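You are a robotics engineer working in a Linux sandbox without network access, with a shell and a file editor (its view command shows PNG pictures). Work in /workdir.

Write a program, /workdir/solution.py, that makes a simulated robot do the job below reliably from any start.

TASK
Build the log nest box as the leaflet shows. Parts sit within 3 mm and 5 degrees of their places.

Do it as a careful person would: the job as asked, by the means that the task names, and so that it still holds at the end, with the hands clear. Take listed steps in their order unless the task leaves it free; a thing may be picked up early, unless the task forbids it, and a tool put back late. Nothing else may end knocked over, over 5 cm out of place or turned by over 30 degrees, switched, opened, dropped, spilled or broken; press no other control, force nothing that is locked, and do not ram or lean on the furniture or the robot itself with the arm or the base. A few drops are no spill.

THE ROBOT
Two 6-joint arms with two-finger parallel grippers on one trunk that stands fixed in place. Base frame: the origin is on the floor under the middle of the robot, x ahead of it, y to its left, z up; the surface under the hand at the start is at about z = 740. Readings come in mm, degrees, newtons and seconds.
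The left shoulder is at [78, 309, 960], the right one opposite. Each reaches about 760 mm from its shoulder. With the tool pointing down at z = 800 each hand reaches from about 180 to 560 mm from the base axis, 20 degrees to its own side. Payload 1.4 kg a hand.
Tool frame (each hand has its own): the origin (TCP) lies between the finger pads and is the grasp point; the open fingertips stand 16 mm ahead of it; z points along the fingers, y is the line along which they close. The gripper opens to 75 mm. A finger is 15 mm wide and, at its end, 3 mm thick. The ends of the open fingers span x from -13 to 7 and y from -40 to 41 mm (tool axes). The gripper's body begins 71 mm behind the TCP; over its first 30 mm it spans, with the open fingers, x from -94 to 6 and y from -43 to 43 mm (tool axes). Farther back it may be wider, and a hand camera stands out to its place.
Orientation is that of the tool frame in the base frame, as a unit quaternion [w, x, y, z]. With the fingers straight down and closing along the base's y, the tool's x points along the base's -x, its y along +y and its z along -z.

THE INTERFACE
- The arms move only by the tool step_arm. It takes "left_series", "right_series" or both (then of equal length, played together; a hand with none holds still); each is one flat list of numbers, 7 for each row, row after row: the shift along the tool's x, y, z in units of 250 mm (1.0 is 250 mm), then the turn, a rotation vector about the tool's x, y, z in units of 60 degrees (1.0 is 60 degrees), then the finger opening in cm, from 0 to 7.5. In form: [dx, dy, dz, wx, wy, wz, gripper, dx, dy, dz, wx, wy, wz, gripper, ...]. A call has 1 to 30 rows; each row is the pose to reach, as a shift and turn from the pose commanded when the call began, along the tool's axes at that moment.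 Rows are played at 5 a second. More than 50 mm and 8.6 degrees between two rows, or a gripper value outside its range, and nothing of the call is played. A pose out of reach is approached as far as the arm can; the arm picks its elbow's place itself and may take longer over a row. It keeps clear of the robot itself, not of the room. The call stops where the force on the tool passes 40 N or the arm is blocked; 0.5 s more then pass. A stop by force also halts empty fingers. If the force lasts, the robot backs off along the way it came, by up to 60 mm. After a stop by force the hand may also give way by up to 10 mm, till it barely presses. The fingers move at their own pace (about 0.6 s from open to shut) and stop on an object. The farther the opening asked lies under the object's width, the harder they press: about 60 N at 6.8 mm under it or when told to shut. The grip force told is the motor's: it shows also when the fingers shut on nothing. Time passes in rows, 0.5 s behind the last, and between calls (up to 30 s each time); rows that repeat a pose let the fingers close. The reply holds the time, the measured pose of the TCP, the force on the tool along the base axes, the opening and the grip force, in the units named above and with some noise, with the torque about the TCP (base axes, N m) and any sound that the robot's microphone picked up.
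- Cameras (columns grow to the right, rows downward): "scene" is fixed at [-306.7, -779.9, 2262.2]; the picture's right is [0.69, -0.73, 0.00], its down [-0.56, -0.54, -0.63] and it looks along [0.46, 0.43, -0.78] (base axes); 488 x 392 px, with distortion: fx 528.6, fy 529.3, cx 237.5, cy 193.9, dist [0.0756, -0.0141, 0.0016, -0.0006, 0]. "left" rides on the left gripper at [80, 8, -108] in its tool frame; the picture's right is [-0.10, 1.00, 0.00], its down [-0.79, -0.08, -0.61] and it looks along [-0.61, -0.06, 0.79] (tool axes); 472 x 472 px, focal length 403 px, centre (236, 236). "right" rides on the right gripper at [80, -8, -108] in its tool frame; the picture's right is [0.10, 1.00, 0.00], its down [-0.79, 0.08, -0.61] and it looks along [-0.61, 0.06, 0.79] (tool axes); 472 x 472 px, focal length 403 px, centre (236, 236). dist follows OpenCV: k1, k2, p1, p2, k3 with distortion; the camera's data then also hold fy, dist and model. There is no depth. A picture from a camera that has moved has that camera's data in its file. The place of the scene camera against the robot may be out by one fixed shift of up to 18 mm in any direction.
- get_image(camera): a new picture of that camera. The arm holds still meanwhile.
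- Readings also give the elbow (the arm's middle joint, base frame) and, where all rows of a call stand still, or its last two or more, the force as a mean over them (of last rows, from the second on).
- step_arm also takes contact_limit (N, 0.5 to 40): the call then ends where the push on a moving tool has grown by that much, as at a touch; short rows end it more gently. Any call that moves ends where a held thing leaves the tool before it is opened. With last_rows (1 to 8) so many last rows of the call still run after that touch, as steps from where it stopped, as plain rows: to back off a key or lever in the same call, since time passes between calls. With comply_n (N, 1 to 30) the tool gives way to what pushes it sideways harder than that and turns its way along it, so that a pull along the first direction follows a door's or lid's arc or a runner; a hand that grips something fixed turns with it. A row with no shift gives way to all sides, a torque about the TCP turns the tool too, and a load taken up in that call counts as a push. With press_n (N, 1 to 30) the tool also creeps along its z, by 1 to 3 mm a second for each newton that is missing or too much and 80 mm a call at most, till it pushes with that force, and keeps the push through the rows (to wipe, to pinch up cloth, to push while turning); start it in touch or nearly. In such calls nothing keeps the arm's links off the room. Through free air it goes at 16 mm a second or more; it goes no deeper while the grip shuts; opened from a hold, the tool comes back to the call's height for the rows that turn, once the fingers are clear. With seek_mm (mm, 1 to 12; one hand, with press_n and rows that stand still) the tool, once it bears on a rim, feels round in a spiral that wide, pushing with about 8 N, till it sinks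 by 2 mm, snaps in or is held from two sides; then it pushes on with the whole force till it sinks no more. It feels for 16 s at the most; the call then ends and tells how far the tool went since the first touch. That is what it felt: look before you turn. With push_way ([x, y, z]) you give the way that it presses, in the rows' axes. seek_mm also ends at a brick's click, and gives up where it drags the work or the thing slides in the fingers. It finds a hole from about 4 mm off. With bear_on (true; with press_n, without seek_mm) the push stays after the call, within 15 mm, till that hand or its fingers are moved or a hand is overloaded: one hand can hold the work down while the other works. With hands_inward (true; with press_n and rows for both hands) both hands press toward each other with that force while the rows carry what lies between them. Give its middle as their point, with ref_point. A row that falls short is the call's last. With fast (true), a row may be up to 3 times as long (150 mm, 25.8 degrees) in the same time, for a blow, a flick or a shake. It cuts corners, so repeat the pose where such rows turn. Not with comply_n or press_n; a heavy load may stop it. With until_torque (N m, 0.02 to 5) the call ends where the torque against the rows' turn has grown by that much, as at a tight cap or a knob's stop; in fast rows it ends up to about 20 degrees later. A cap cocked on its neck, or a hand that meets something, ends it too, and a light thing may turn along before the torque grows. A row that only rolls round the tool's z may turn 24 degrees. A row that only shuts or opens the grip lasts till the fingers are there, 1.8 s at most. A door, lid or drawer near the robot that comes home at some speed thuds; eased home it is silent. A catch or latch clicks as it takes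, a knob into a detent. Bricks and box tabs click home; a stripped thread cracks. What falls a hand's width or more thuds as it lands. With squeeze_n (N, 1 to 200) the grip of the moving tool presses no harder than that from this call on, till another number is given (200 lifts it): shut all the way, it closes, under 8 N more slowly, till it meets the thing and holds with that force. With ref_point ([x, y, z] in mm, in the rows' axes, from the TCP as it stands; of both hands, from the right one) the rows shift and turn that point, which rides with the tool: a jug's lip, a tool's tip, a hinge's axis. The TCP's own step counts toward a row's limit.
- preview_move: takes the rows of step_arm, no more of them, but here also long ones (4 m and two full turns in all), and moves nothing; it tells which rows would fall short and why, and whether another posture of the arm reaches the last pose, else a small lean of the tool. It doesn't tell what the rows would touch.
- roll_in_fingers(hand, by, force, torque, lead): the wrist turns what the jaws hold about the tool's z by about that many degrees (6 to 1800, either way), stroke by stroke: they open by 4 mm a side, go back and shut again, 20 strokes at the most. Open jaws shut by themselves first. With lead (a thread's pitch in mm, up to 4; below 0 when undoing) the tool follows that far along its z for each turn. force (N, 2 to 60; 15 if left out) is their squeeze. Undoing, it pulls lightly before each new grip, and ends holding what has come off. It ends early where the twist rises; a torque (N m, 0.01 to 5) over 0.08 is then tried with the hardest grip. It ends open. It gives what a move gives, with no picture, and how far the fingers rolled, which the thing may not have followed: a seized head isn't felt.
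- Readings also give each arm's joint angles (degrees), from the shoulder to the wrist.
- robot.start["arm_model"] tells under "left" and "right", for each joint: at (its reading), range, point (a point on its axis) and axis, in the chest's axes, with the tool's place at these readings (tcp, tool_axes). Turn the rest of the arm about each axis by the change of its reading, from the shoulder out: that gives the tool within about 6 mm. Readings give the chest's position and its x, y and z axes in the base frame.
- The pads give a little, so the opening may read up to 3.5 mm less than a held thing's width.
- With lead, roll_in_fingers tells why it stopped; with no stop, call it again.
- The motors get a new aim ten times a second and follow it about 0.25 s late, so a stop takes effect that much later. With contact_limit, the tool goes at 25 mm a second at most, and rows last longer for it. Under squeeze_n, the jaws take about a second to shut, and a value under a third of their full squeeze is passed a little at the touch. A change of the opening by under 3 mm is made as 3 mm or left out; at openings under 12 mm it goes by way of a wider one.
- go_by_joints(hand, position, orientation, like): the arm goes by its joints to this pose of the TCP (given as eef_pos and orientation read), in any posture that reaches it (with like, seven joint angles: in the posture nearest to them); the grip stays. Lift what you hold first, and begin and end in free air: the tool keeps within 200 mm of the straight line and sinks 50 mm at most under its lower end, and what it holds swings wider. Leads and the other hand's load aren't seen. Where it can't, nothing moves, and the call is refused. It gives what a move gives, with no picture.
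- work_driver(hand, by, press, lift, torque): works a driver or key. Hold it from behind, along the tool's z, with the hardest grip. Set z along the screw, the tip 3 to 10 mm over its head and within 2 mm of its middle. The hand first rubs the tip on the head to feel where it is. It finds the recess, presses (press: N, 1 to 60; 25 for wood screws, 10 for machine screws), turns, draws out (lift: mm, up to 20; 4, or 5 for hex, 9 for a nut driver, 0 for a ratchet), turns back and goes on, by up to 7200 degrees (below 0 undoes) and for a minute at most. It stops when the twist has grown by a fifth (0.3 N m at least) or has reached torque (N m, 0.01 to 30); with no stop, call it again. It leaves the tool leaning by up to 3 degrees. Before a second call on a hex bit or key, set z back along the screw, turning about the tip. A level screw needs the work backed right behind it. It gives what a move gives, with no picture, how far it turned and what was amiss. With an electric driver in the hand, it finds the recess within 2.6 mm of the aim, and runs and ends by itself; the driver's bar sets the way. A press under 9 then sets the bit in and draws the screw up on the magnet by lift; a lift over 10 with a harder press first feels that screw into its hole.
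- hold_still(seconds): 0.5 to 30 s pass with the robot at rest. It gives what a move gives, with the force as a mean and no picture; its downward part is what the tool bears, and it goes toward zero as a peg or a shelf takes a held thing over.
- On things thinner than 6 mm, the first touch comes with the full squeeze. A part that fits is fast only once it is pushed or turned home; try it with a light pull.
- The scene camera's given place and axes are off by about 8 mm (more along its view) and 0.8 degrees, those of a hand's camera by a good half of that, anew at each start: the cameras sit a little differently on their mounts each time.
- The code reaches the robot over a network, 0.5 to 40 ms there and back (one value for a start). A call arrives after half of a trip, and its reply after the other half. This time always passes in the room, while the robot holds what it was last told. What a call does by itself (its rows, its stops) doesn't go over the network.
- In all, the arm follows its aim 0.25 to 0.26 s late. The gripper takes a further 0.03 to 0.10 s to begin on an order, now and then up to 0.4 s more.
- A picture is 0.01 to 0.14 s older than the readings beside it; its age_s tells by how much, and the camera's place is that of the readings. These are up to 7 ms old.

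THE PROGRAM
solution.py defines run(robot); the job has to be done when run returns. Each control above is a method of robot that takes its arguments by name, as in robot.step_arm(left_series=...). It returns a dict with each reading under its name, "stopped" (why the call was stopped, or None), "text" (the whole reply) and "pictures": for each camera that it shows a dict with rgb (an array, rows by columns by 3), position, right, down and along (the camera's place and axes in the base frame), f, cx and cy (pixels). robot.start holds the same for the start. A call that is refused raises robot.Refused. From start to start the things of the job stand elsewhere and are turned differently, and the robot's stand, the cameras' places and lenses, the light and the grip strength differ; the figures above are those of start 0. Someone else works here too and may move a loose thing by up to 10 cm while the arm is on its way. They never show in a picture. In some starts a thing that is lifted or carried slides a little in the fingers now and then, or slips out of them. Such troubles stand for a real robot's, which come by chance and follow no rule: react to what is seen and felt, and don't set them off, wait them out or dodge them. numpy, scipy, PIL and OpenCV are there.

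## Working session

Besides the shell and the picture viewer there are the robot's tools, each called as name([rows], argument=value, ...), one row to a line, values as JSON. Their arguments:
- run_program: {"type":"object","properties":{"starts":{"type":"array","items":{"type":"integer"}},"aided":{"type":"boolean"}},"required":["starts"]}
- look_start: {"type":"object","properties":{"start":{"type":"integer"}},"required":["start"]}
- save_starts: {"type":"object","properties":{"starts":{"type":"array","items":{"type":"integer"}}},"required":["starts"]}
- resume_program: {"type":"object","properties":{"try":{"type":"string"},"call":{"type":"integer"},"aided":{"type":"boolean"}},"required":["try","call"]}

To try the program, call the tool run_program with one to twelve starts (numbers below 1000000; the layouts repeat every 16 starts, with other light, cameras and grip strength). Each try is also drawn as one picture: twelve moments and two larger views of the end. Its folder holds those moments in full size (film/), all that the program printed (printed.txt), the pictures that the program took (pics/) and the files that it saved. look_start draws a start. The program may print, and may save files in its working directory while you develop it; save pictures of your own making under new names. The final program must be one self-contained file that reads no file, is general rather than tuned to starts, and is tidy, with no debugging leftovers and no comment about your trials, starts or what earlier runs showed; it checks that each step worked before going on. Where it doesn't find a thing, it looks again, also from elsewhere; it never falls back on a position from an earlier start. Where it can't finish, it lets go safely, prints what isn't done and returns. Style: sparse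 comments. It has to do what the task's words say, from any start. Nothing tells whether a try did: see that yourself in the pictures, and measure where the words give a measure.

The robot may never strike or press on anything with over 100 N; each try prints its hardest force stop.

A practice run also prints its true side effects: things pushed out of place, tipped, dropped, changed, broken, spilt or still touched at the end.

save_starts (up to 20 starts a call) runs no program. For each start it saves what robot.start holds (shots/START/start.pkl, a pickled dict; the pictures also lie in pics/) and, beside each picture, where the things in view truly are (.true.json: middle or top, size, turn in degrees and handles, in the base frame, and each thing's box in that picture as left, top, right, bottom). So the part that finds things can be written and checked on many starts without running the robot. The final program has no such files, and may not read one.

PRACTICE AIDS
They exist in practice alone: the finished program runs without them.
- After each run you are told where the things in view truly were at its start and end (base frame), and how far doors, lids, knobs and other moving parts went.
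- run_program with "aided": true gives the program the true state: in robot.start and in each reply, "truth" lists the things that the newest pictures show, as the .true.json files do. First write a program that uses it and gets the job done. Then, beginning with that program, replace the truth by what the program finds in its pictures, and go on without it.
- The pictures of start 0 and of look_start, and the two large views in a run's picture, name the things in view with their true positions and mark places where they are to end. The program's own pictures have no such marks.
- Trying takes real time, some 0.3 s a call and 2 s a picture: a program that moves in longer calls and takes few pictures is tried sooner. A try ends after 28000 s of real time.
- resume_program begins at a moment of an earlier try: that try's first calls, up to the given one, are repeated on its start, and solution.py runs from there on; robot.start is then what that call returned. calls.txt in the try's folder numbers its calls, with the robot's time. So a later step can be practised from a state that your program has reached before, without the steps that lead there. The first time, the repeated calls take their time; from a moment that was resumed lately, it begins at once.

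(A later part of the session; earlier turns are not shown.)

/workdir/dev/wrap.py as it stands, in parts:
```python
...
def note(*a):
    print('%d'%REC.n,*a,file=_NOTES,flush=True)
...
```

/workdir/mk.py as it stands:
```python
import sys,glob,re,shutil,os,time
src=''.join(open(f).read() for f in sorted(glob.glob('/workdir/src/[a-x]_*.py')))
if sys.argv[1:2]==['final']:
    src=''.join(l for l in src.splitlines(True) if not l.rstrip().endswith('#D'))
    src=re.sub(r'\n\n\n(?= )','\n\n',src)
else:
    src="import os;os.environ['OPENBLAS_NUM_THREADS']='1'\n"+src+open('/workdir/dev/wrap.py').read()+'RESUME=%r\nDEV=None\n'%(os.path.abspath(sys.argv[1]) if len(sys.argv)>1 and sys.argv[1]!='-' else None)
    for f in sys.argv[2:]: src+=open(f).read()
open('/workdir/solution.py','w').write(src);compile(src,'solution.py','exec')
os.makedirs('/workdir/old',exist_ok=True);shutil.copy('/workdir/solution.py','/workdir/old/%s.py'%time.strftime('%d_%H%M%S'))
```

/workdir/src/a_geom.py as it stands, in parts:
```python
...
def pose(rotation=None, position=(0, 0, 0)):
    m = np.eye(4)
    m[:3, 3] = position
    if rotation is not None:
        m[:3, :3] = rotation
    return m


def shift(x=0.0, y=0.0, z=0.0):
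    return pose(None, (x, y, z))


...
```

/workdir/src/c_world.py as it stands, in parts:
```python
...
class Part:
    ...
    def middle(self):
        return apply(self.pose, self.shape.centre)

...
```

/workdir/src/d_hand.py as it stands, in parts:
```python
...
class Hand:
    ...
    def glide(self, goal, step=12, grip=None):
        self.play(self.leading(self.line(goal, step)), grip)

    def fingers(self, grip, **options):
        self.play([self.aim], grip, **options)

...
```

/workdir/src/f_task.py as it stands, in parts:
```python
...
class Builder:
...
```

```bash
cd /workdir && cat > /tmp/inj3.py <<'EOF'

# far logs pushed away, gables toppled
_S=int(_os.getcwd().split('start')[-1]);_R=np.random.default_rng(_S);_DONE=set()
_pinch=Builder.pinch
def _inj_pinch(self,plan,force=200):
    hand,part=plan.hand,plan.part
    if part.parent is None and not part.roll:
        key=(part.kind,int(part.middle[1]>180))
        if abs(plan.tilt)>=28 and part.middle[0]>650 and key not in _DONE and (part.kind=='long' or _S%16==7):
            _DONE.add(key);note('INJECT push',part.kind,part.middle);at=hand.pose
            hand.glide(at@shift(z=-30));hand.fingers(0)
            out=np.cross([0,0,1],part.pose[:3,0]);out*=np.sign(out@at[:3,2])
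            hand.glide(shift(*out[:2]*8,6)@at if _S<130 else shift(*out[:2]*14,10)@at,7)
            return False
        if part.kind=='gable' and plan.tilt==0 and 'topple' not in _DONE and _S%16 not in (0,4,7,11,15) and self.seats and self.seats[13].part:
            _DONE.add('topple');note('INJECT topple',part.middle)
            out=part.pose[:3,1]*_R.choice([-1,1])
            hand.glide(shift(z=20)@hand.pose,7,75);hand.glide(shift(*out[:2]*58,0)@hand.pose,12);hand.glide(shift(z=30)@hand.pose,12)
            return False
    return _pinch(self,plan,force)
Builder.pinch=_inj_pinch
EOF
python3 mk.py - /tmp/inj3.py && diff -r old/src_021b src | head -150; df -h /workdir | tail -1
```

```text
diff -r old/src_021b/a_geom.py src/a_geom.py
155c155
< BLUE, WOOD, BROWN, RED, GREEN, OTHER = range(6)
---
> BLUE, WOOD, BROWN, RED, GREEN, OTHER, GLARE = range(7)
diff -r old/src_021b/b_view.py src/b_view.py
7,8c7,8
< AGREEMENT = np.array([[1, 0, 0, 0, 0, 0.5], [0, 1, 0.6, 0.1, 0, 0.4], [0, 0.3, 1, 0.5, 0, 0.4],
<                       [0, 0, 0.5, 1, 0, 0.3], [0, 0, 0, 0, 1, 0.4]], np.float32)
---
> AGREEMENT = np.array([[1, 0, 0, 0, 0, 0.5, 0.5], [0, 1, 0.6, 0.1, 0, 0.4, 0.9], [0, 0.3, 1, 0.5, 0, 0.4, 0.5],
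>                       [0, 0, 0.5, 1, 0, 0.3, 0.3], [0, 0, 0, 0, 1, 0.4, 0.4]], np.float32)
34c34,35
<         chroma = chroma_of(cv2.GaussianBlur(rgb, (0, 0), 0.8))
---
>         rgb = cv2.GaussianBlur(rgb, (0, 0), 0.8)
>         chroma, level = chroma_of(rgb), rgb[..., 1]
37c38
<         offsets, cast = chroma[::4, ::4].reshape(-1, 2) - CHROMA[BLUE], self.cast
---
>         offsets, cast = chroma[::4, ::4][rgb[::4, ::4].max(2) < 248] - CHROMA[BLUE], self.cast
47c48,50
<         colour[(v - u > 0.33) & (v > 0.08)] = BLUE
---
>         blue = (v - u > 0.33) & (v > 0.08)
>         colour[(level > min(1.1 * np.percentile(np.r_[level[blue], 255], 70), 235)) & (u > -0.15)] = GLARE
>         colour[blue] = BLUE
diff -r old/src_021b/c_world.py src/c_world.py
296c296
<         todo = (view.colour != BLUE) & (view.colour != OTHER) & ~covered & grow(table, 6)
---
>         todo = (view.colour != BLUE) & (view.colour < OTHER) & ~covered & grow(table, 6)
339c339
<         fresh = AGREEMENT[:, view.colour] * todo
---
>         fresh = AGREEMENT[:, view.colour] * (todo | (view.colour == GLARE))
diff -r old/src_021b/e_plan.py src/e_plan.py
26c26
< HOOK_SINK, PRESS_SINK = 5, 18  # how far shut fingers bear down, behind a part or on top of it
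---
> PRESS_SINK = 26  # how far shut fingers bear down on top of a part to drag it
72c72
<                     rows.append((cost + lower / 4, place @ leaning, place @ level, gap, tilt, lifts, HOOK_SINK * (gap == 0)))
---
>                     rows.append((cost + lower / 4, place @ leaning, place @ level, gap, tilt, lifts, 12 if roll else 5))
98,100c98,100
< def clearance(points, bodies):
<     """Least distance from points to (shape, pose) bodies, up to 60 mm."""
<     points, least = points.reshape(-1, 3), 60.0
---
> def clearance(points, bodies, margins=0):
>     """Least distance from points to (shape, pose) bodies, beyond each point's margin, up to 60 mm."""
>     points, margins, least = points.reshape(-1, 3), np.broadcast_to(margins, points.shape[:-1]).ravel(), 60.0
102,104c102,104
<         near = points[norm(points - apply(m, shape.centre)) < norm(shape.size) / 2 + 60]
<         if len(near):
<             least = min(least, shape.distance(apply(inv(m), near)).min())
---
>         near = norm(points - apply(m, shape.centre)) < norm(shape.size) / 2 + 60
>         if near.any():
>             least = min(least, (shape.distance(apply(inv(m), points[near])) - margins[near]).min())
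271c271
<         def room_at(poses):
---
>         def room_at(poses, margins=0):
273c273
<             return min(clearance(cloud, bodies), cloud[..., 2].min() - TABLE + 4)
---
>             return min(clearance(cloud, bodies, margins), (cloud[..., 2] - margins).min() - TABLE + 4)
275c275
<         wanted = min(18, room_at([hand.pose]) - 2, room_at([hand.pose_at(goal)]) - 2)
---
>         at_ends = [(m[:3, 3], room_at([m]) - 2) for m in (hand.pose, hand.pose_at(goal))]
282,285c282,287
<             room = room_at([forward(hand.side, q) @ errors[int(s > 0.5)] for q, s in zip(qs, share)])
<             if best is None or room > best[0] + 1:
<                 best = (room, stops[1:])
<             if room >= wanted:
---
>             poses = np.array([forward(hand.side, q) @ errors[int(s > 0.5)] for q, s in zip(qs, share)])
>             wanted = np.min([room + 0.08 * norm(poses[:, :3, 3] - end) for end, room in at_ends], 0)
>             spare = room_at(poses, np.minimum(wanted, 27)[:, None])
>             if best is None or spare > best[0] + 1:
>                 best = (spare, stops[1:])
>             if spare >= 0:
287c289
<         note('route', hand.name, 'h', height, 'room %.0f wanted %.0f' % (best[0], wanted)) if best[0] < wanted else 0  #D
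---
>         note('route', hand.name, 'h', height, 'spare %.0f' % best[0]) if best[0] < 0 else 0  #D
diff -r old/src_021b/f_task.py src/f_task.py
9c9
< AIM_SHORT = (1.5, 3, 4.5, 0, 3)  # so each try at a seat is aimed somewhat nearer
---
> AIM_SHORT = (1.5, 2.5, 0, 3.5, 1)  # so each try at a seat is aimed somewhat nearer
232,233c232,233
<         built = isinstance(part.parent, Part)
<         if not self.pinch(plan):
---
>         built, roll = isinstance(part.parent, Part), part.roll
>         if not self.pinch(plan) and not self.proves_rolled(hand, part):
245c245,254
<         return self.still_holds(hand)
---
>         return self.still_holds(hand) and part.roll == roll
> 
>     @staticmethod
>     def proves_rolled(hand, part):
>         """A log that is as wide in the fingers as it should be high lies on its side."""
>         if part.kind in ("long", "short") and not part.roll and abs(hand.opening - GRASPS[part.kind, 90].width + 1) < 1.5:
>             note('! rolled', part.kind, part.middle)  #D
>             part.roll, part.local = 90, part.local @ shift(*part.shape.centre) @ turn("x", 90) @ shift(*-part.shape.centre)
>             return True
>         return False
358c367,369
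<             path = [hand.solve(m @ hold) for m in [part.pose] * 2 * int(hooked) + between(part.pose, plan.goal, 14)]
---
>             if hooked:
>                 hand.glide(part.pose @ hold, 5)
>             path = [hand.solve(m @ hold) for m in between(part.pose, plan.goal, 8 if part.roll else 14)]
373c384,385
<         fitting = (grasps.sink != HOOK_SINK) | (np.sign((part.pose @ grasps.tool)[:, :3, 2] @ across) * (pull @ across) < -0.9 * norm(pull))
---
>         hooks = (grasps.opening == 0) & (grasps.sink != PRESS_SINK)
>         fitting = ~hooks | (np.sign((part.pose @ grasps.tool)[:, :3, 2] @ across) * (pull @ across) < -0.9 * norm(pull))
386c398,399
<         for distance, swerve in itertools.product((190, 140, 90, 45), (0, 20, -20, 45, -45)):
---
>         distances = (90, 45, 140, 190) if part.roll and RNG.random() < 0.4 else (190, 140, 90, 45)
>         for distance, swerve in itertools.product(distances, (0, 20, -20, 45, -45)):
531d543
<         circling = np.linspace(top - 8.5, 2.5, len(circling) * globals().get('SLOW', 1))  #D
574d585
<         'TRIAL' in globals() and TRIAL(self, hand, seat, part, goal, joints_for, top)  #D
733c744
<         for _ in range(150):
---
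>         for _ in range(180):
742c753
<             if seat.attempts > 12:
---
>             if seat.attempts > 18:
/dev/vda        252G   35G   48G  42% /
```

run_program(starts=[119,127,112,116,123,128,135,143,121,122,124,125], aided=true)

```text
start 119: the program ran to its end; ended at 1069 s after 587 calls; force stops 0; side effects: none; picture: runs/022_start119/film.png
truly, at the start (base frame, mm): nest box floor middle [616.0, -115.0, 755.0], turned -96.0 degrees; long log middle [388.0, 144.0, 754.0], turned -99.0 degrees; long log middle [417.0, 397.0, 754.0], turned 34.0 degrees; short log middle [440.0, -318.0, 754.0], turned -127.0 degrees; short log middle [402.0, -212.0, 754.0], turned -2.0 degrees; long log middle [330.0, 190.0, 754.0], turned -91.0 degrees; long log middle [478.0, 160.0, 754.0], turned -66.0 degrees; short log middle [485.0, -655.0, 754.0], turned 128.0 degrees; short log middle [434.0, -415.0, 754.0], turned -6.0 degrees; long log middle [566.0, 138.0, 754.0], turned -92.0 degrees; long log middle [627.0, 140.0, 754.0], turned -88.0 degrees; short log middle [413.0, -457.0, 754.0], turned 0.0 degrees; short log middle [527.0, -510.0, 754.0], turned 0.0 degrees; long log middle [684.0, 103.0, 754.0], turned -89.0 degrees; long log middle [378.0, -54.0, 754.0], turned -83.0 degrees; holed gable middle [606.0, 319.0, 772.0], turned -163.0 degrees
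truly, at the end (base frame, mm): nest box floor middle [440.0, -47.0, 755.0], turned -91.0 degrees; long log middle [441.0, 5.0, 825.0], turned 178.0 degrees; long log middle [438.0, -99.0, 825.0], turned -2.0 degrees; short log middle [378.0, -45.0, 784.0], turned -91.0 degrees; short log middle [502.0, -48.0, 784.0], turned 89.0 degrees; long log middle [438.0, -98.0, 798.0], turned 179.0 degrees; long log middle [438.0, -98.0, 770.0], turned -1.0 degrees; short log middle [377.0, -45.0, 839.0], turned -92.0 degrees; short log middle [501.0, -48.0, 812.0], turned 88.0 degrees; long log middle [441.0, 6.0, 770.0], turned -1.0 degrees; long log middle [438.0, -99.0, 853.0], turned -2.0 degrees; short log middle [378.0, -45.0, 812.0], turned 89.0 degrees; short log middle [501.0, -49.0, 839.0], turned 88.0 degrees; long log middle [441.0, 5.0, 853.0], turned 178.0 degrees; long log middle [441.0, 5.0, 798.0], turned -1.0 degrees; holed gable middle [377.0, -44.0, 885.0], turned 88.0 degrees
The nest box is built.

start 127: the program ran to its end; ended at 758 s after 439 calls; force stops 0; side effects: none; picture: runs/022_start127/film.png
truly, at the start (base frame, mm): nest box floor middle [567.0, 91.0, 755.0], turned -84.0 degrees; long log middle [358.0, 354.0, 754.0], turned -96.0 degrees; long log middle [417.0, 294.0, 754.0], turned -81.0 degrees; short log middle [417.0, -55.0, 754.0], turned -6.0 degrees; short log middle [437.0, -116.0, 754.0], turned -8.0 degrees; long log middle [479.0, 328.0, 754.0], turned -85.0 degrees; long log middle [531.0, 299.0, 754.0], turned -97.0 degrees; short log middle [452.0, -211.0, 754.0], turned 4.0 degrees; short log middle [440.0, -405.0, 754.0], turned -148.0 degrees; long log middle [619.0, 333.0,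 754.0], turned -78.0 degrees; long log middle [729.0, 118.0, 754.0], turned 87.0 degrees; short log middle [453.0, -260.0, 754.0], turned 6.0 degrees; short log middle [473.0, -319.0, 754.0], turned 9.0 degrees; long log middle [725.0, 328.0, 754.0], turned -85.0 degrees; long log middle [364.0, 67.0, 754.0], turned -84.0 degrees; holed gable middle [439.0, 500.0, 772.0], turned 162.0 degrees
truly, at the end (base frame, mm): nest box floor middle [432.0, 31.0, 755.0], turned -88.0 degrees; long log middle [431.0, 84.0, 826.0], turned -178.0 degrees; long log middle [434.0, -21.0, 770.0], turned -179.0 degrees; short log middle [370.0, 30.0, 840.0], turned 92.0 degrees; short log middle [494.0, 33.0, 784.0], turned 91.0 degrees; long log middle [433.0, -20.0, 798.0], turned -178.0 degrees; long log middle [431.0, 84.0, 798.0], turned -178.0 degrees; short log middle [494.0, 34.0, 840.0], turned -89.0 degrees; long log middle [433.0, -20.0, 826.0], turned 2.0 degrees; long log middle [778.0, 93.0, 754.0], turned 72.0 degrees; short log middle [493.0, 33.0, 812.0], turned 91.0 degrees; short log middle [369.0, 30.0, 812.0], turned 92.0 degrees; long log middle [628.0, 320.0, 749.0], turned -80.0 degrees; long log middle [431.0, 83.0, 770.0], turned -179.0 degrees; holed gable middle [439.0, 500.0, 772.0], turned 162.0 degrees; plain gable middle [633.0, 517.0, 772.0], turned 41.0 degrees
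Stopped: the long log 7 could not be seated.
Not done: long log 7, long log 8, plain gable, holed gable, ridge log, roof.

start 112: the program ran to its end; ended at 1392 s after 835 calls; force stops 0; side effects: none; picture: runs/022_start112/film.png
truly, at the start (base frame, mm): nest box floor middle [591.0, 58.0, 755.0], turned 94.0 degrees; long log middle [373.0, 283.0, 754.0], turned -78.0 degrees; long log middle [428.0, 264.0, 754.0], turned -90.0 degrees; short log middle [576.0, -117.0, 754.0], turned -5.0 degrees; short log middle [443.0, -163.0, 754.0], turned -1.0 degrees; long log middle [488.0, 268.0, 754.0], turned -92.0 degrees; long log middle [530.0, 275.0, 754.0], turned -91.0 degrees; short log middle [501.0, -232.0, 754.0], turned -24.0 degrees; short log middle [467.0, -460.0, 754.0], turned 163.0 degrees; long log middle [583.0, 306.0, 754.0], turned -91.0 degrees; long log middle [754.0, 235.0, 754.0], turned 102.0 degrees; short log middle [459.0, -311.0, 754.0], turned 4.0 degrees; short log middle [454.0, -387.0, 754.0], turned 13.0 degrees; long log middle [661.0, 353.0, 754.0], turned -96.0 degrees; long log middle [360.0, 27.0, 754.0], turned -85.0 degrees; holed gable middle [453.0, 433.0, 772.0], turned 28.0 degrees
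truly, at the end (base frame, mm): nest box floor middle [446.0, 25.0, 755.0], turned 91.0 degrees; long log middle [445.0, 77.0, 825.0], turned -179.0 degrees; short log middle [508.0, 26.0, 784.0], turned 91.0 degrees; long log middle [446.0, -27.0, 770.0], turned -179.0 degrees; long log middle [446.0, 77.0, 770.0], turned -179.0 degrees; short log middle [508.0, 26.0, 812.0], turned 91.0 degrees; short log middle [384.0, 25.0, 839.0], turned -89.0 degrees; long log middle [445.0, 77.0, 798.0], turned -179.0 degrees; long log middle [446.0, 77.0, 853.0], turned -180.0 degrees; short log middle [508.0, 25.0, 839.0], turned 91.0 degrees; holed gable middle [384.0, 25.0, 885.0], turned -89.0 degrees; plain gable middle [508.0, 26.0, 885.0], turned 91.0 degrees; green roof middle [446.0, 25.0, 909.0], turned -90.0 degrees
The nest box is built.

start 116: the program ran to its end; ended at 1066 s after 622 calls; force stops 0; side effects: none; picture: runs/022_start116/film.png
truly, at the start (base frame, mm): nest box floor middle [575.0, 44.0, 755.0], turned -93.0 degrees; long log middle [350.0, 242.0, 754.0], turned -87.0 degrees; long log middle [396.0, 267.0, 754.0], turned -93.0 degrees; short log middle [584.0, -78.0, 754.0], turned 176.0 degrees; short log middle [445.0, -151.0, 754.0], turned -6.0 degrees; long log middle [450.0, 241.0, 754.0], turned -91.0 degrees; long log middle [568.0, 241.0, 754.0], turned -84.0 degrees; short log middle [431.0, -196.0, 754.0], turned 0.0 degrees; short log middle [530.0, -439.0, 754.0], turned 4.0 degrees; long log middle [709.0, 71.0, 754.0], turned 90.0 degrees; long log middle [619.0, 262.0, 754.0], turned -92.0 degrees; short log middle [462.0, -245.0, 754.0], turned 2.0 degrees; short log middle [410.0,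 -337.0, 754.0], turned 35.0 degrees; long log middle [716.0, 275.0, 754.0], turned -50.0 degrees; long log middle [374.0, -27.0, 754.0], turned 76.0 degrees; holed gable middle [478.0, 498.0, 772.0], turned -35.0 degrees
truly, at the end (base frame, mm): nest box floor middle [446.0, 49.0, 755.0], turned -89.0 degrees; short log middle [508.0, 50.0, 784.0], turned -89.0 degrees; short log middle [384.0, 48.0, 784.0], turned 91.0 degrees; long log middle [445.0, 101.0, 770.0], turned -179.0 degrees; long log middle [445.0, 100.0, 798.0], turned 1.0 degrees; short log middle [507.0, 50.0, 812.0], turned 91.0 degrees; short log middle [383.0, 48.0, 839.0], turned 92.0 degrees; short log middle [383.0, 47.0, 812.0], turned 91.0 degrees; short log middle [507.0, 51.0, 839.0], turned 92.0 degrees; long log middle [444.0, 102.0, 853.0], turned 1.0 degrees; long log middle [444.0, 101.0, 825.0], turned 1.0 degrees; holed gable middle [384.0, 48.0, 885.0], turned -89.0 degrees; green roof middle [446.0, 49.0, 909.0], turned 91.0 degrees
The nest box is built.

start 123: the program ran to its end; ended at 849 s after 470 calls; force stops 0; side effects: none; picture: runs/022_start123/film.png
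truly, at the start (base frame, mm): nest box floor middle [543.0, 66.0, 755.0], turned -89.0 degrees; long log middle [359.0, 453.0, 754.0], turned 102.0 degrees; long log middle [339.0, 258.0, 754.0], turned 79.0 degrees; short log middle [396.0, -110.0, 754.0], turned -4.0 degrees; short log middle [391.0, -155.0, 754.0], turned -4.0 degrees; long log middle [434.0, 282.0, 754.0], turned -93.0 degrees; long log middle [490.0, 270.0, 754.0], turned -92.0 degrees; short log middle [388.0, -197.0, 754.0], turned 3.0 degrees; short log middle [377.0, -252.0, 754.0], turned -11.0 degrees; long log middle [579.0, 276.0, 754.0], turned -88.0 degrees; long log middle [694.0, 243.0, 754.0], turned 79.0 degrees; short log middle [524.0, -170.0, 754.0], turned -112.0 degrees; short log middle [413.0, -425.0, 754.0], turned -150.0 degrees; long log middle [627.0, 280.0, 754.0], turned -84.0 degrees; long log middle [316.0, 61.0, 754.0], turned -80.0 degrees; holed gable middle [546.0, 437.0, 772.0], turned -5.0 degrees
truly, at the end (base frame, mm): nest box floor middle [407.0, 48.0, 755.0], turned -89.0 degrees; long log middle [405.0, 100.0, 825.0], turned 1.0 degrees; long log middle [408.0, -4.0, 770.0], turned 1.0 degrees; short log middle [468.0, 49.0, 784.0], turned 91.0 degrees; short log middle [344.0, 46.0, 784.0], turned 91.0 degrees; long log middle [405.0, 100.0, 770.0], turned -179.0 degrees; long log middle [407.0, -4.0, 798.0], turned -179.0 degrees; short log middle [468.0, 49.0, 839.0], turned 91.0 degrees; short log middle [344.0, 46.0, 812.0], turned 91.0 degrees; long log middle [405.0, 100.0, 798.0], turned 1.0 degrees; long log middle [405.0, 100.0, 853.0], turned -179.0 degrees; short log middle [468.0, 49.0, 812.0], turned -89.0 degrees; short log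 middle [344.0, 47.0, 839.0], turned -89.0 degrees; long log middle [407.0, -3.0, 853.0], turned 1.0 degrees; long log middle [407.0, -4.0, 825.0], turned -179.0 degrees; holed gable middle [344.0, 48.0, 885.0], turned -89.0 degrees
The nest box is built.

start 128: the program ran to its end; ended at 757 s after 458 calls; force stops 0; side effects: none; picture: runs/022_start128/film.png
truly, at the start (base frame, mm): nest box floor middle [591.0, 58.0, 755.0], turned 94.0 degrees; long log middle [373.0, 283.0, 754.0], turned -78.0 degrees; long log middle [428.0, 264.0, 754.0], turned -90.0 degrees; short log middle [576.0, -117.0, 754.0], turned -5.0 degrees; short log middle [443.0, -163.0, 754.0], turned -1.0 degrees; long log middle [488.0, 268.0, 754.0], turned -92.0 degrees; long log middle [530.0, 275.0, 754.0], turned -91.0 degrees; short log middle [501.0, -232.0, 754.0], turned -24.0 degrees; short log middle [467.0, -460.0, 754.0], turned 163.0 degrees; long log middle [583.0, 306.0, 754.0], turned -91.0 degrees; long log middle [754.0, 235.0, 754.0], turned 102.0 degrees; short log middle [459.0, -311.0, 754.0], turned 4.0 degrees; short log middle [454.0, -387.0, 754.0], turned 13.0 degrees; long log middle [661.0, 353.0, 754.0], turned -96.0 degrees; long log middle [360.0, 27.0, 754.0], turned -85.0 degrees; holed gable middle [453.0, 433.0, 772.0], turned 28.0 degrees
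truly, at the end (base frame, mm): nest box floor middle [451.0, 21.0, 755.0], turned 91.0 degrees; long log middle [450.0, 73.0, 798.0], turned 1.0 degrees; long log middle [451.0, -31.0, 770.0], turned -180.0 degrees; short log middle [512.0, 22.0, 784.0], turned 90.0 degrees; short log middle [388.0, 20.0, 784.0], turned 90.0 degrees; long log middle [450.0, 73.0, 770.0], turned -179.0 degrees; long log middle [450.0, -31.0, 798.0], turned -179.0 degrees; short log middle [512.0, 21.0, 812.0], turned 90.0 degrees; short log middle [388.0, 20.0, 839.0], turned -89.0 degrees; long log middle [449.0, 72.0, 853.0], turned -179.0 degrees; short log middle [388.0, 20.0, 812.0], turned 90.0 degrees; short log middle [512.0, 21.0, 839.0], turned 91.0 degrees; long log middle [449.0, 73.0, 825.0], turned 1.0 degrees; holed gable middle [388.0, 19.0, 885.0], turned -89.0 degrees; plain gable middle [512.0, 21.0, 885.0], turned 91.0 degrees; green roof middle [450.0, 20.0, 909.0], turned -89.0 degrees
The nest box is built.

start 135: the program ran to its end; ended at 1403 s after 741 calls; force stops 0; side effects: none; picture: runs/022_start135/film.png
truly, at the start (base frame, mm): nest box floor middle [616.0, -115.0, 755.0], turned -96.0 degrees; long log middle [388.0, 144.0, 754.0], turned -99.0 degrees; long log middle [417.0, 397.0, 754.0], turned 34.0 degrees; short log middle [440.0, -318.0, 754.0], turned -127.0 degrees; short log middle [402.0, -212.0, 754.0], turned -2.0 degrees; long log middle [330.0, 190.0, 754.0], turned -91.0 degrees; long log middle [478.0, 160.0, 754.0], turned -66.0 degrees; short log middle [485.0, -655.0, 754.0], turned 128.0 degrees; short log middle [434.0, -415.0, 754.0], turned -6.0 degrees; long log middle [566.0,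 138.0, 754.0], turned -92.0 degrees; long log middle [627.0, 140.0, 754.0], turned -88.0 degrees; short log middle [413.0, -457.0, 754.0], turned 0.0 degrees; short log middle [527.0, -510.0, 754.0], turned 0.0 degrees; long log middle [684.0, 103.0, 754.0], turned -89.0 degrees; long log middle [378.0, -54.0, 754.0], turned -83.0 degrees; holed gable middle [606.0, 319.0, 772.0], turned -163.0 degrees
truly, at the end (base frame, mm): nest box floor middle [437.0, -44.0, 755.0], turned -90.0 degrees; long log middle [437.0, 8.0, 825.0], turned 0.0 degrees; long log middle [436.0, -96.0, 825.0], turned 0.0 degrees; short log middle [374.0, -44.0, 784.0], turned -90.0 degrees; short log middle [498.0, -44.0, 784.0], turned 90.0 degrees; long log middle [437.0, -96.0, 798.0], turned 180.0 degrees; long log middle [436.0, -96.0, 770.0], turned 0.0 degrees; short log middle [375.0, -44.0, 839.0], turned -90.0 degrees; short log middle [499.0, -44.0, 812.0], turned 90.0 degrees; long log middle [437.0, 8.0, 770.0], turned 0.0 degrees; long log middle [437.0, -96.0, 853.0], turned 0.0 degrees; short log middle [375.0, -43.0, 812.0], turned 90.0 degrees; short log middle [499.0, -44.0, 839.0], turned 90.0 degrees; long log middle [437.0, 8.0, 853.0], turned 180.0 degrees; long log middle [436.0, 8.0, 798.0], turned 0.0 degrees; holed gable middle [375.0, -45.0, 885.0], turned 90.0 degrees
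The nest box is built.

start 143: the program ran to its end; ended at 782 s after 459 calls; force stops 0; side effects: none; picture: runs/022_start143/film.png
truly, at the start (base frame, mm): nest box floor middle [567.0, 91.0, 755.0], turned -84.0 degrees; long log middle [358.0, 354.0, 754.0], turned -96.0 degrees; long log middle [417.0, 294.0, 754.0], turned -81.0 degrees; short log middle [417.0, -55.0, 754.0], turned -6.0 degrees; short log middle [437.0, -116.0, 754.0], turned -8.0 degrees; long log middle [479.0, 328.0, 754.0], turned -85.0 degrees; long log middle [531.0, 299.0, 754.0], turned -97.0 degrees; short log middle [452.0, -211.0, 754.0], turned 4.0 degrees; short log middle [440.0, -405.0, 754.0], turned -148.0 degrees; long log middle [619.0, 333.0, 754.0], turned -78.0 degrees; long log middle [729.0, 118.0, 754.0], turned 87.0 degrees; short log middle [453.0, -260.0, 754.0], turned 6.0 degrees; short log middle [473.0, -319.0, 754.0], turned 9.0 degrees; long log middle [725.0, 328.0, 754.0], turned -85.0 degrees; long log middle [364.0, 67.0, 754.0], turned -84.0 degrees; holed gable middle [439.0, 500.0, 772.0], turned 162.0 degrees
truly, at the end (base frame, mm): nest box floor middle [432.0, 47.0, 755.0], turned -88.0 degrees; long log middle [432.0, -5.0, 825.0], turned -179.0 degrees; long log middle [430.0, 99.0, 770.0], turned -178.0 degrees; short log middle [369.0, 46.0, 839.0], turned 91.0 degrees; short log middle [494.0, 49.0, 784.0], turned 92.0 degrees; long log middle [430.0, 99.0, 798.0], turned -179.0 degrees; long log middle [433.0, -5.0, 798.0], turned -179.0 degrees; short log middle [370.0, 45.0, 784.0], turned 92.0 degrees; short log middle [493.0, 49.0, 839.0], turned -88.0 degrees; long log middle [430.0, 99.0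, 825.0], turned 1.0 degrees; long log middle [430.0, 100.0, 853.0], turned -179.0 degrees; short log middle [493.0, 49.0, 812.0], turned 91.0 degrees; short log middle [369.0, 45.0, 812.0], turned 91.0 degrees; long log middle [432.0, -4.0, 853.0], turned -179.0 degrees; long log middle [433.0, -5.0, 770.0], turned -178.0 degrees; holed gable middle [370.0, 46.0, 885.0], turned 91.0 degrees
The nest box is built.

start 121: the program ran to its end; ended at 808 s after 460 calls; force stops 0; side effects: none; picture: runs/022_start121/film.png
truly, at the start (base frame, mm): nest box floor middle [451.0, -80.0, 755.0], turned -93.0 degrees; long log middle [283.0, 145.0, 754.0], turned -95.0 degrees; long log middle [424.0, 60.0, 754.0], turned 1.0 degrees; short log middle [198.0, 159.0, 754.0], turned 89.0 degrees; short log middle [289.0, -260.0, 754.0], turned -2.0 degrees; long log middle [328.0, 199.0, 754.0], turned -91.0 degrees; long log middle [384.0, 225.0, 754.0], turned -89.0 degrees; short log middle [284.0, -304.0, 754.0], turned -6.0 degrees; short log middle [315.0, -428.0, 754.0], turned -165.0 degrees; long log middle [430.0, 175.0, 754.0], turned -89.0 degrees; long log middle [611.0, 37.0, 754.0], turned 88.0 degrees; short log middle [379.0, -512.0, 754.0], turned -163.0 degrees; short log middle [286.0, -359.0, 754.0], turned -7.0 degrees; long log middle [557.0, 124.0, 754.0], turned 102.0 degrees; long log middle [233.0, -75.0, 754.0], turned -91.0 degrees; holed gable middle [307.0, 428.0, 772.0], turned -157.0 degrees
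truly, at the end (base frame, mm): nest box floor middle [409.0, -55.0, 755.0], turned -92.0 degrees; long log middle [410.0, -3.0, 798.0], turned -2.0 degrees; long log middle [411.0, -3.0, 853.0], turned -2.0 degrees; short log middle [347.0, -52.0, 839.0], turned 88.0 degrees; short log middle [471.0, -57.0, 784.0], turned 88.0 degrees; long log middle [408.0, -106.0, 825.0], turned -2.0 degrees; long log middle [411.0, -2.0, 825.0], turned -2.0 degrees; short log middle [347.0, -52.0, 812.0], turned 88.0 degrees; short log middle [347.0, -53.0, 784.0], turned -92.0 degrees; long log middle [411.0, -3.0, 770.0], turned -2.0 degrees; long log middle [408.0, -107.0, 853.0], turned 178.0 degrees; short log middle [471.0, -56.0, 839.0], turned -92.0 degrees; short log middle [471.0, -56.0, 812.0], turned 88.0 degrees; long log middle [407.0, -107.0, 798.0], turned 178.0 degrees; long log middle [407.0, -107.0, 770.0], turned 178.0 degrees; holed gable middle [347.0, -52.0, 885.0], turned 88.0 degrees
The nest box is built.

start 122: the program ran to its end; ended at 895 s after 505 calls; force stops 0; side effects: none; picture: runs/022_start122/film.png
truly, at the start (base frame, mm): nest box floor middle [480.0, -50.0, 755.0], turned -90.0 degrees; long log middle [289.0, 194.0, 754.0], turned -90.0 degrees; long log middle [327.0, 170.0, 754.0], turned -92.0 degrees; short log middle [338.0, -169.0, 754.0], turned -85.0 degrees; short log middle [649.0, -19.0, 754.0], turned -79.0 degrees; long log middle [372.0, 142.0, 754.0], turned -95.0 degrees; long log middle [418.0, 165.0, 754.0], turned -89.0 degrees; short log middle [349.0, -305.0, 754.0], turned 0.0 degrees; short log middle [385.0, -352.0, 754.0], turned -2.0 degrees; long log middle [472.0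, 143.0, 754.0], turned -85.0 degrees; long log middle [547.0, 186.0, 754.0], turned -101.0 degrees; short log middle [381.0, -407.0, 754.0], turned -14.0 degrees; short log middle [364.0, -522.0, 754.0], turned 123.0 degrees; long log middle [597.0, 254.0, 754.0], turned -89.0 degrees; long log middle [276.0, -115.0, 754.0], turned -88.0 degrees; holed gable middle [463.0, 367.0, 772.0], turned 103.0 degrees
truly, at the end (base frame, mm): nest box floor middle [422.0, -58.0, 755.0], turned -89.0 degrees; long log middle [421.0, -6.0, 825.0], turned 1.0 degrees; long log middle [422.0, -110.0, 825.0], turned -179.0 degrees; short log middle [483.0, -57.0, 784.0], turned -89.0 degrees; short log middle [359.0, -59.0, 784.0], turned -89.0 degrees; short log middle [483.0, -57.0, 812.0], turned 91.0 degrees; short log middle [359.0, -59.0, 812.0], turned 91.0 degrees; long log middle [422.0, -110.0, 798.0], turned 1.0 degrees; long log middle [423.0, -109.0, 853.0], turned -179.0 degrees; short log middle [484.0, -57.0, 839.0], turned 91.0 degrees; short log middle [360.0, -58.0, 839.0], turned -89.0 degrees; long log middle [422.0, -110.0, 770.0], turned -179.0 degrees; plain gable middle [484.0, -56.0, 885.0], turned -89.0 degrees; green roof middle [422.0, -57.0, 909.0], turned -89.0 degrees
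The nest box is built.

start 124: the program ran to its end; ended at 804 s after 465 calls; force stops 0; side effects: none; picture: runs/022_start124/film.png
truly, at the start (base frame, mm): nest box floor middle [656.0, -115.0, 755.0], turned 96.0 degrees; long log middle [327.0, 242.0, 754.0], turned 86.0 degrees; long log middle [384.0, 153.0, 754.0], turned -88.0 degrees; short log middle [405.0, -206.0, 754.0], turned 1.0 degrees; short log middle [397.0, -257.0, 754.0], turned -5.0 degrees; long log middle [433.0, 183.0, 754.0], turned -84.0 degrees; long log middle [488.0, 141.0, 754.0], turned -94.0 degrees; short log middle [409.0, -304.0, 754.0], turned -1.0 degrees; short log middle [493.0, -436.0, 754.0], turned 78.0 degrees; long log middle [569.0, 341.0, 754.0], turned 144.0 degrees; long log middle [594.0, 172.0, 754.0], turned -140.0 degrees; short log middle [364.0, -376.0, 754.0], turned -22.0 degrees; short log middle [364.0, -504.0, 754.0], turned 136.0 degrees; long log middle [491.0, -85.0, 754.0], turned 111.0 degrees; long log middle [332.0, -53.0, 754.0], turned -86.0 degrees; holed gable middle [409.0, 373.0, 772.0], turned 96.0 degrees
truly, at the end (base frame, mm): nest box floor middle [408.0, -59.0, 755.0], turned 88.0 degrees; long log middle [409.0, -7.0, 798.0], turned -2.0 degrees; long log middle [406.0, -110.0, 770.0], turned 178.0 degrees; short log middle [469.0, -61.0, 784.0], turned 88.0 degrees; short log middle [345.0, -56.0, 784.0], turned 88.0 degrees; long log middle [409.0, -6.0, 770.0], turned -2.0 degrees; long log middle [409.0, -8.0, 853.0], turned -3.0 degrees; short log middle [469.0, -61.0, 812.0], turned 88.0 degrees; short log middle [469.0, -62.0, 839.0], turned 87.0 degrees; long log middle [410.0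, -7.0, 825.0], turned 178.0 degrees; long log middle [405.0, -111.0, 798.0], turned 178.0 degrees; short log middle [345.0, -57.0, 812.0], turned 88.0 degrees; short log middle [345.0, -56.0, 839.0], turned -93.0 degrees; long log middle [405.0, -111.0, 825.0], turned 177.0 degrees; long log middle [405.0, -112.0, 853.0], turned -3.0 degrees; holed gable middle [345.0, -57.0, 885.0], turned 88.0 degrees
The nest box is built.

start 125: the program ran to its end; ended at 765 s after 440 calls; force stops 0; side effects: none; picture: runs/022_start125/film.png
truly, at the start (base frame, mm): nest box floor middle [492.0, 62.0, 755.0], turned -96.0 degrees; long log middle [336.0, 281.0, 754.0], turned -89.0 degrees; long log middle [383.0, 264.0, 754.0], turned -91.0 degrees; short log middle [414.0, -101.0, 754.0], turned -3.0 degrees; short log middle [409.0, -160.0, 754.0], turned 1.0 degrees; long log middle [435.0, 272.0, 754.0], turned -93.0 degrees; long log middle [479.0, 268.0, 754.0], turned -89.0 degrees; short log middle [410.0, -208.0, 754.0], turned 8.0 degrees; short log middle [417.0, -263.0, 754.0], turned 9.0 degrees; long log middle [524.0, 260.0, 754.0], turned -93.0 degrees; long log middle [594.0, 271.0, 754.0], turned -99.0 degrees; short log middle [412.0, -316.0, 754.0], turned -3.0 degrees; short log middle [527.0, -401.0, 754.0], turned 13.0 degrees; long log middle [678.0, 232.0, 754.0], turned -110.0 degrees; long log middle [332.0, 22.0, 754.0], turned -95.0 degrees; holed gable middle [408.0, 465.0, 772.0], turned -67.0 degrees
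truly, at the end (base frame, mm): nest box floor middle [431.0, 36.0, 755.0], turned -91.0 degrees; long log middle [430.0, -16.0, 825.0], turned 180.0 degrees; long log middle [430.0, -16.0, 770.0], turned 179.0 degrees; short log middle [369.0, 37.0, 839.0], turned 89.0 degrees; short log middle [493.0, 35.0, 784.0], turned 89.0 degrees; long log middle [431.0, 88.0, 770.0], turned 179.0 degrees; long log middle [430.0, -17.0, 798.0], turned 179.0 degrees; short log middle [368.0, 37.0, 784.0], turned 89.0 degrees; short log middle [492.0, 35.0, 812.0], turned 89.0 degrees; long log middle [431.0, 87.0, 798.0], turned -1.0 degrees; long log middle [431.0, 88.0, 825.0], turned 180.0 degrees; short log middle [368.0, 36.0, 812.0], turned 89.0 degrees; short log middle [493.0, 36.0, 839.0], turned 89.0 degrees; long log middle [431.0, 88.0, 853.0], turned 179.0 degrees; long log middle [430.0, -16.0, 853.0], turned 180.0 degrees; holed gable middle [368.0, 37.0, 885.0], turned 90.0 degrees
The nest box is built.
```

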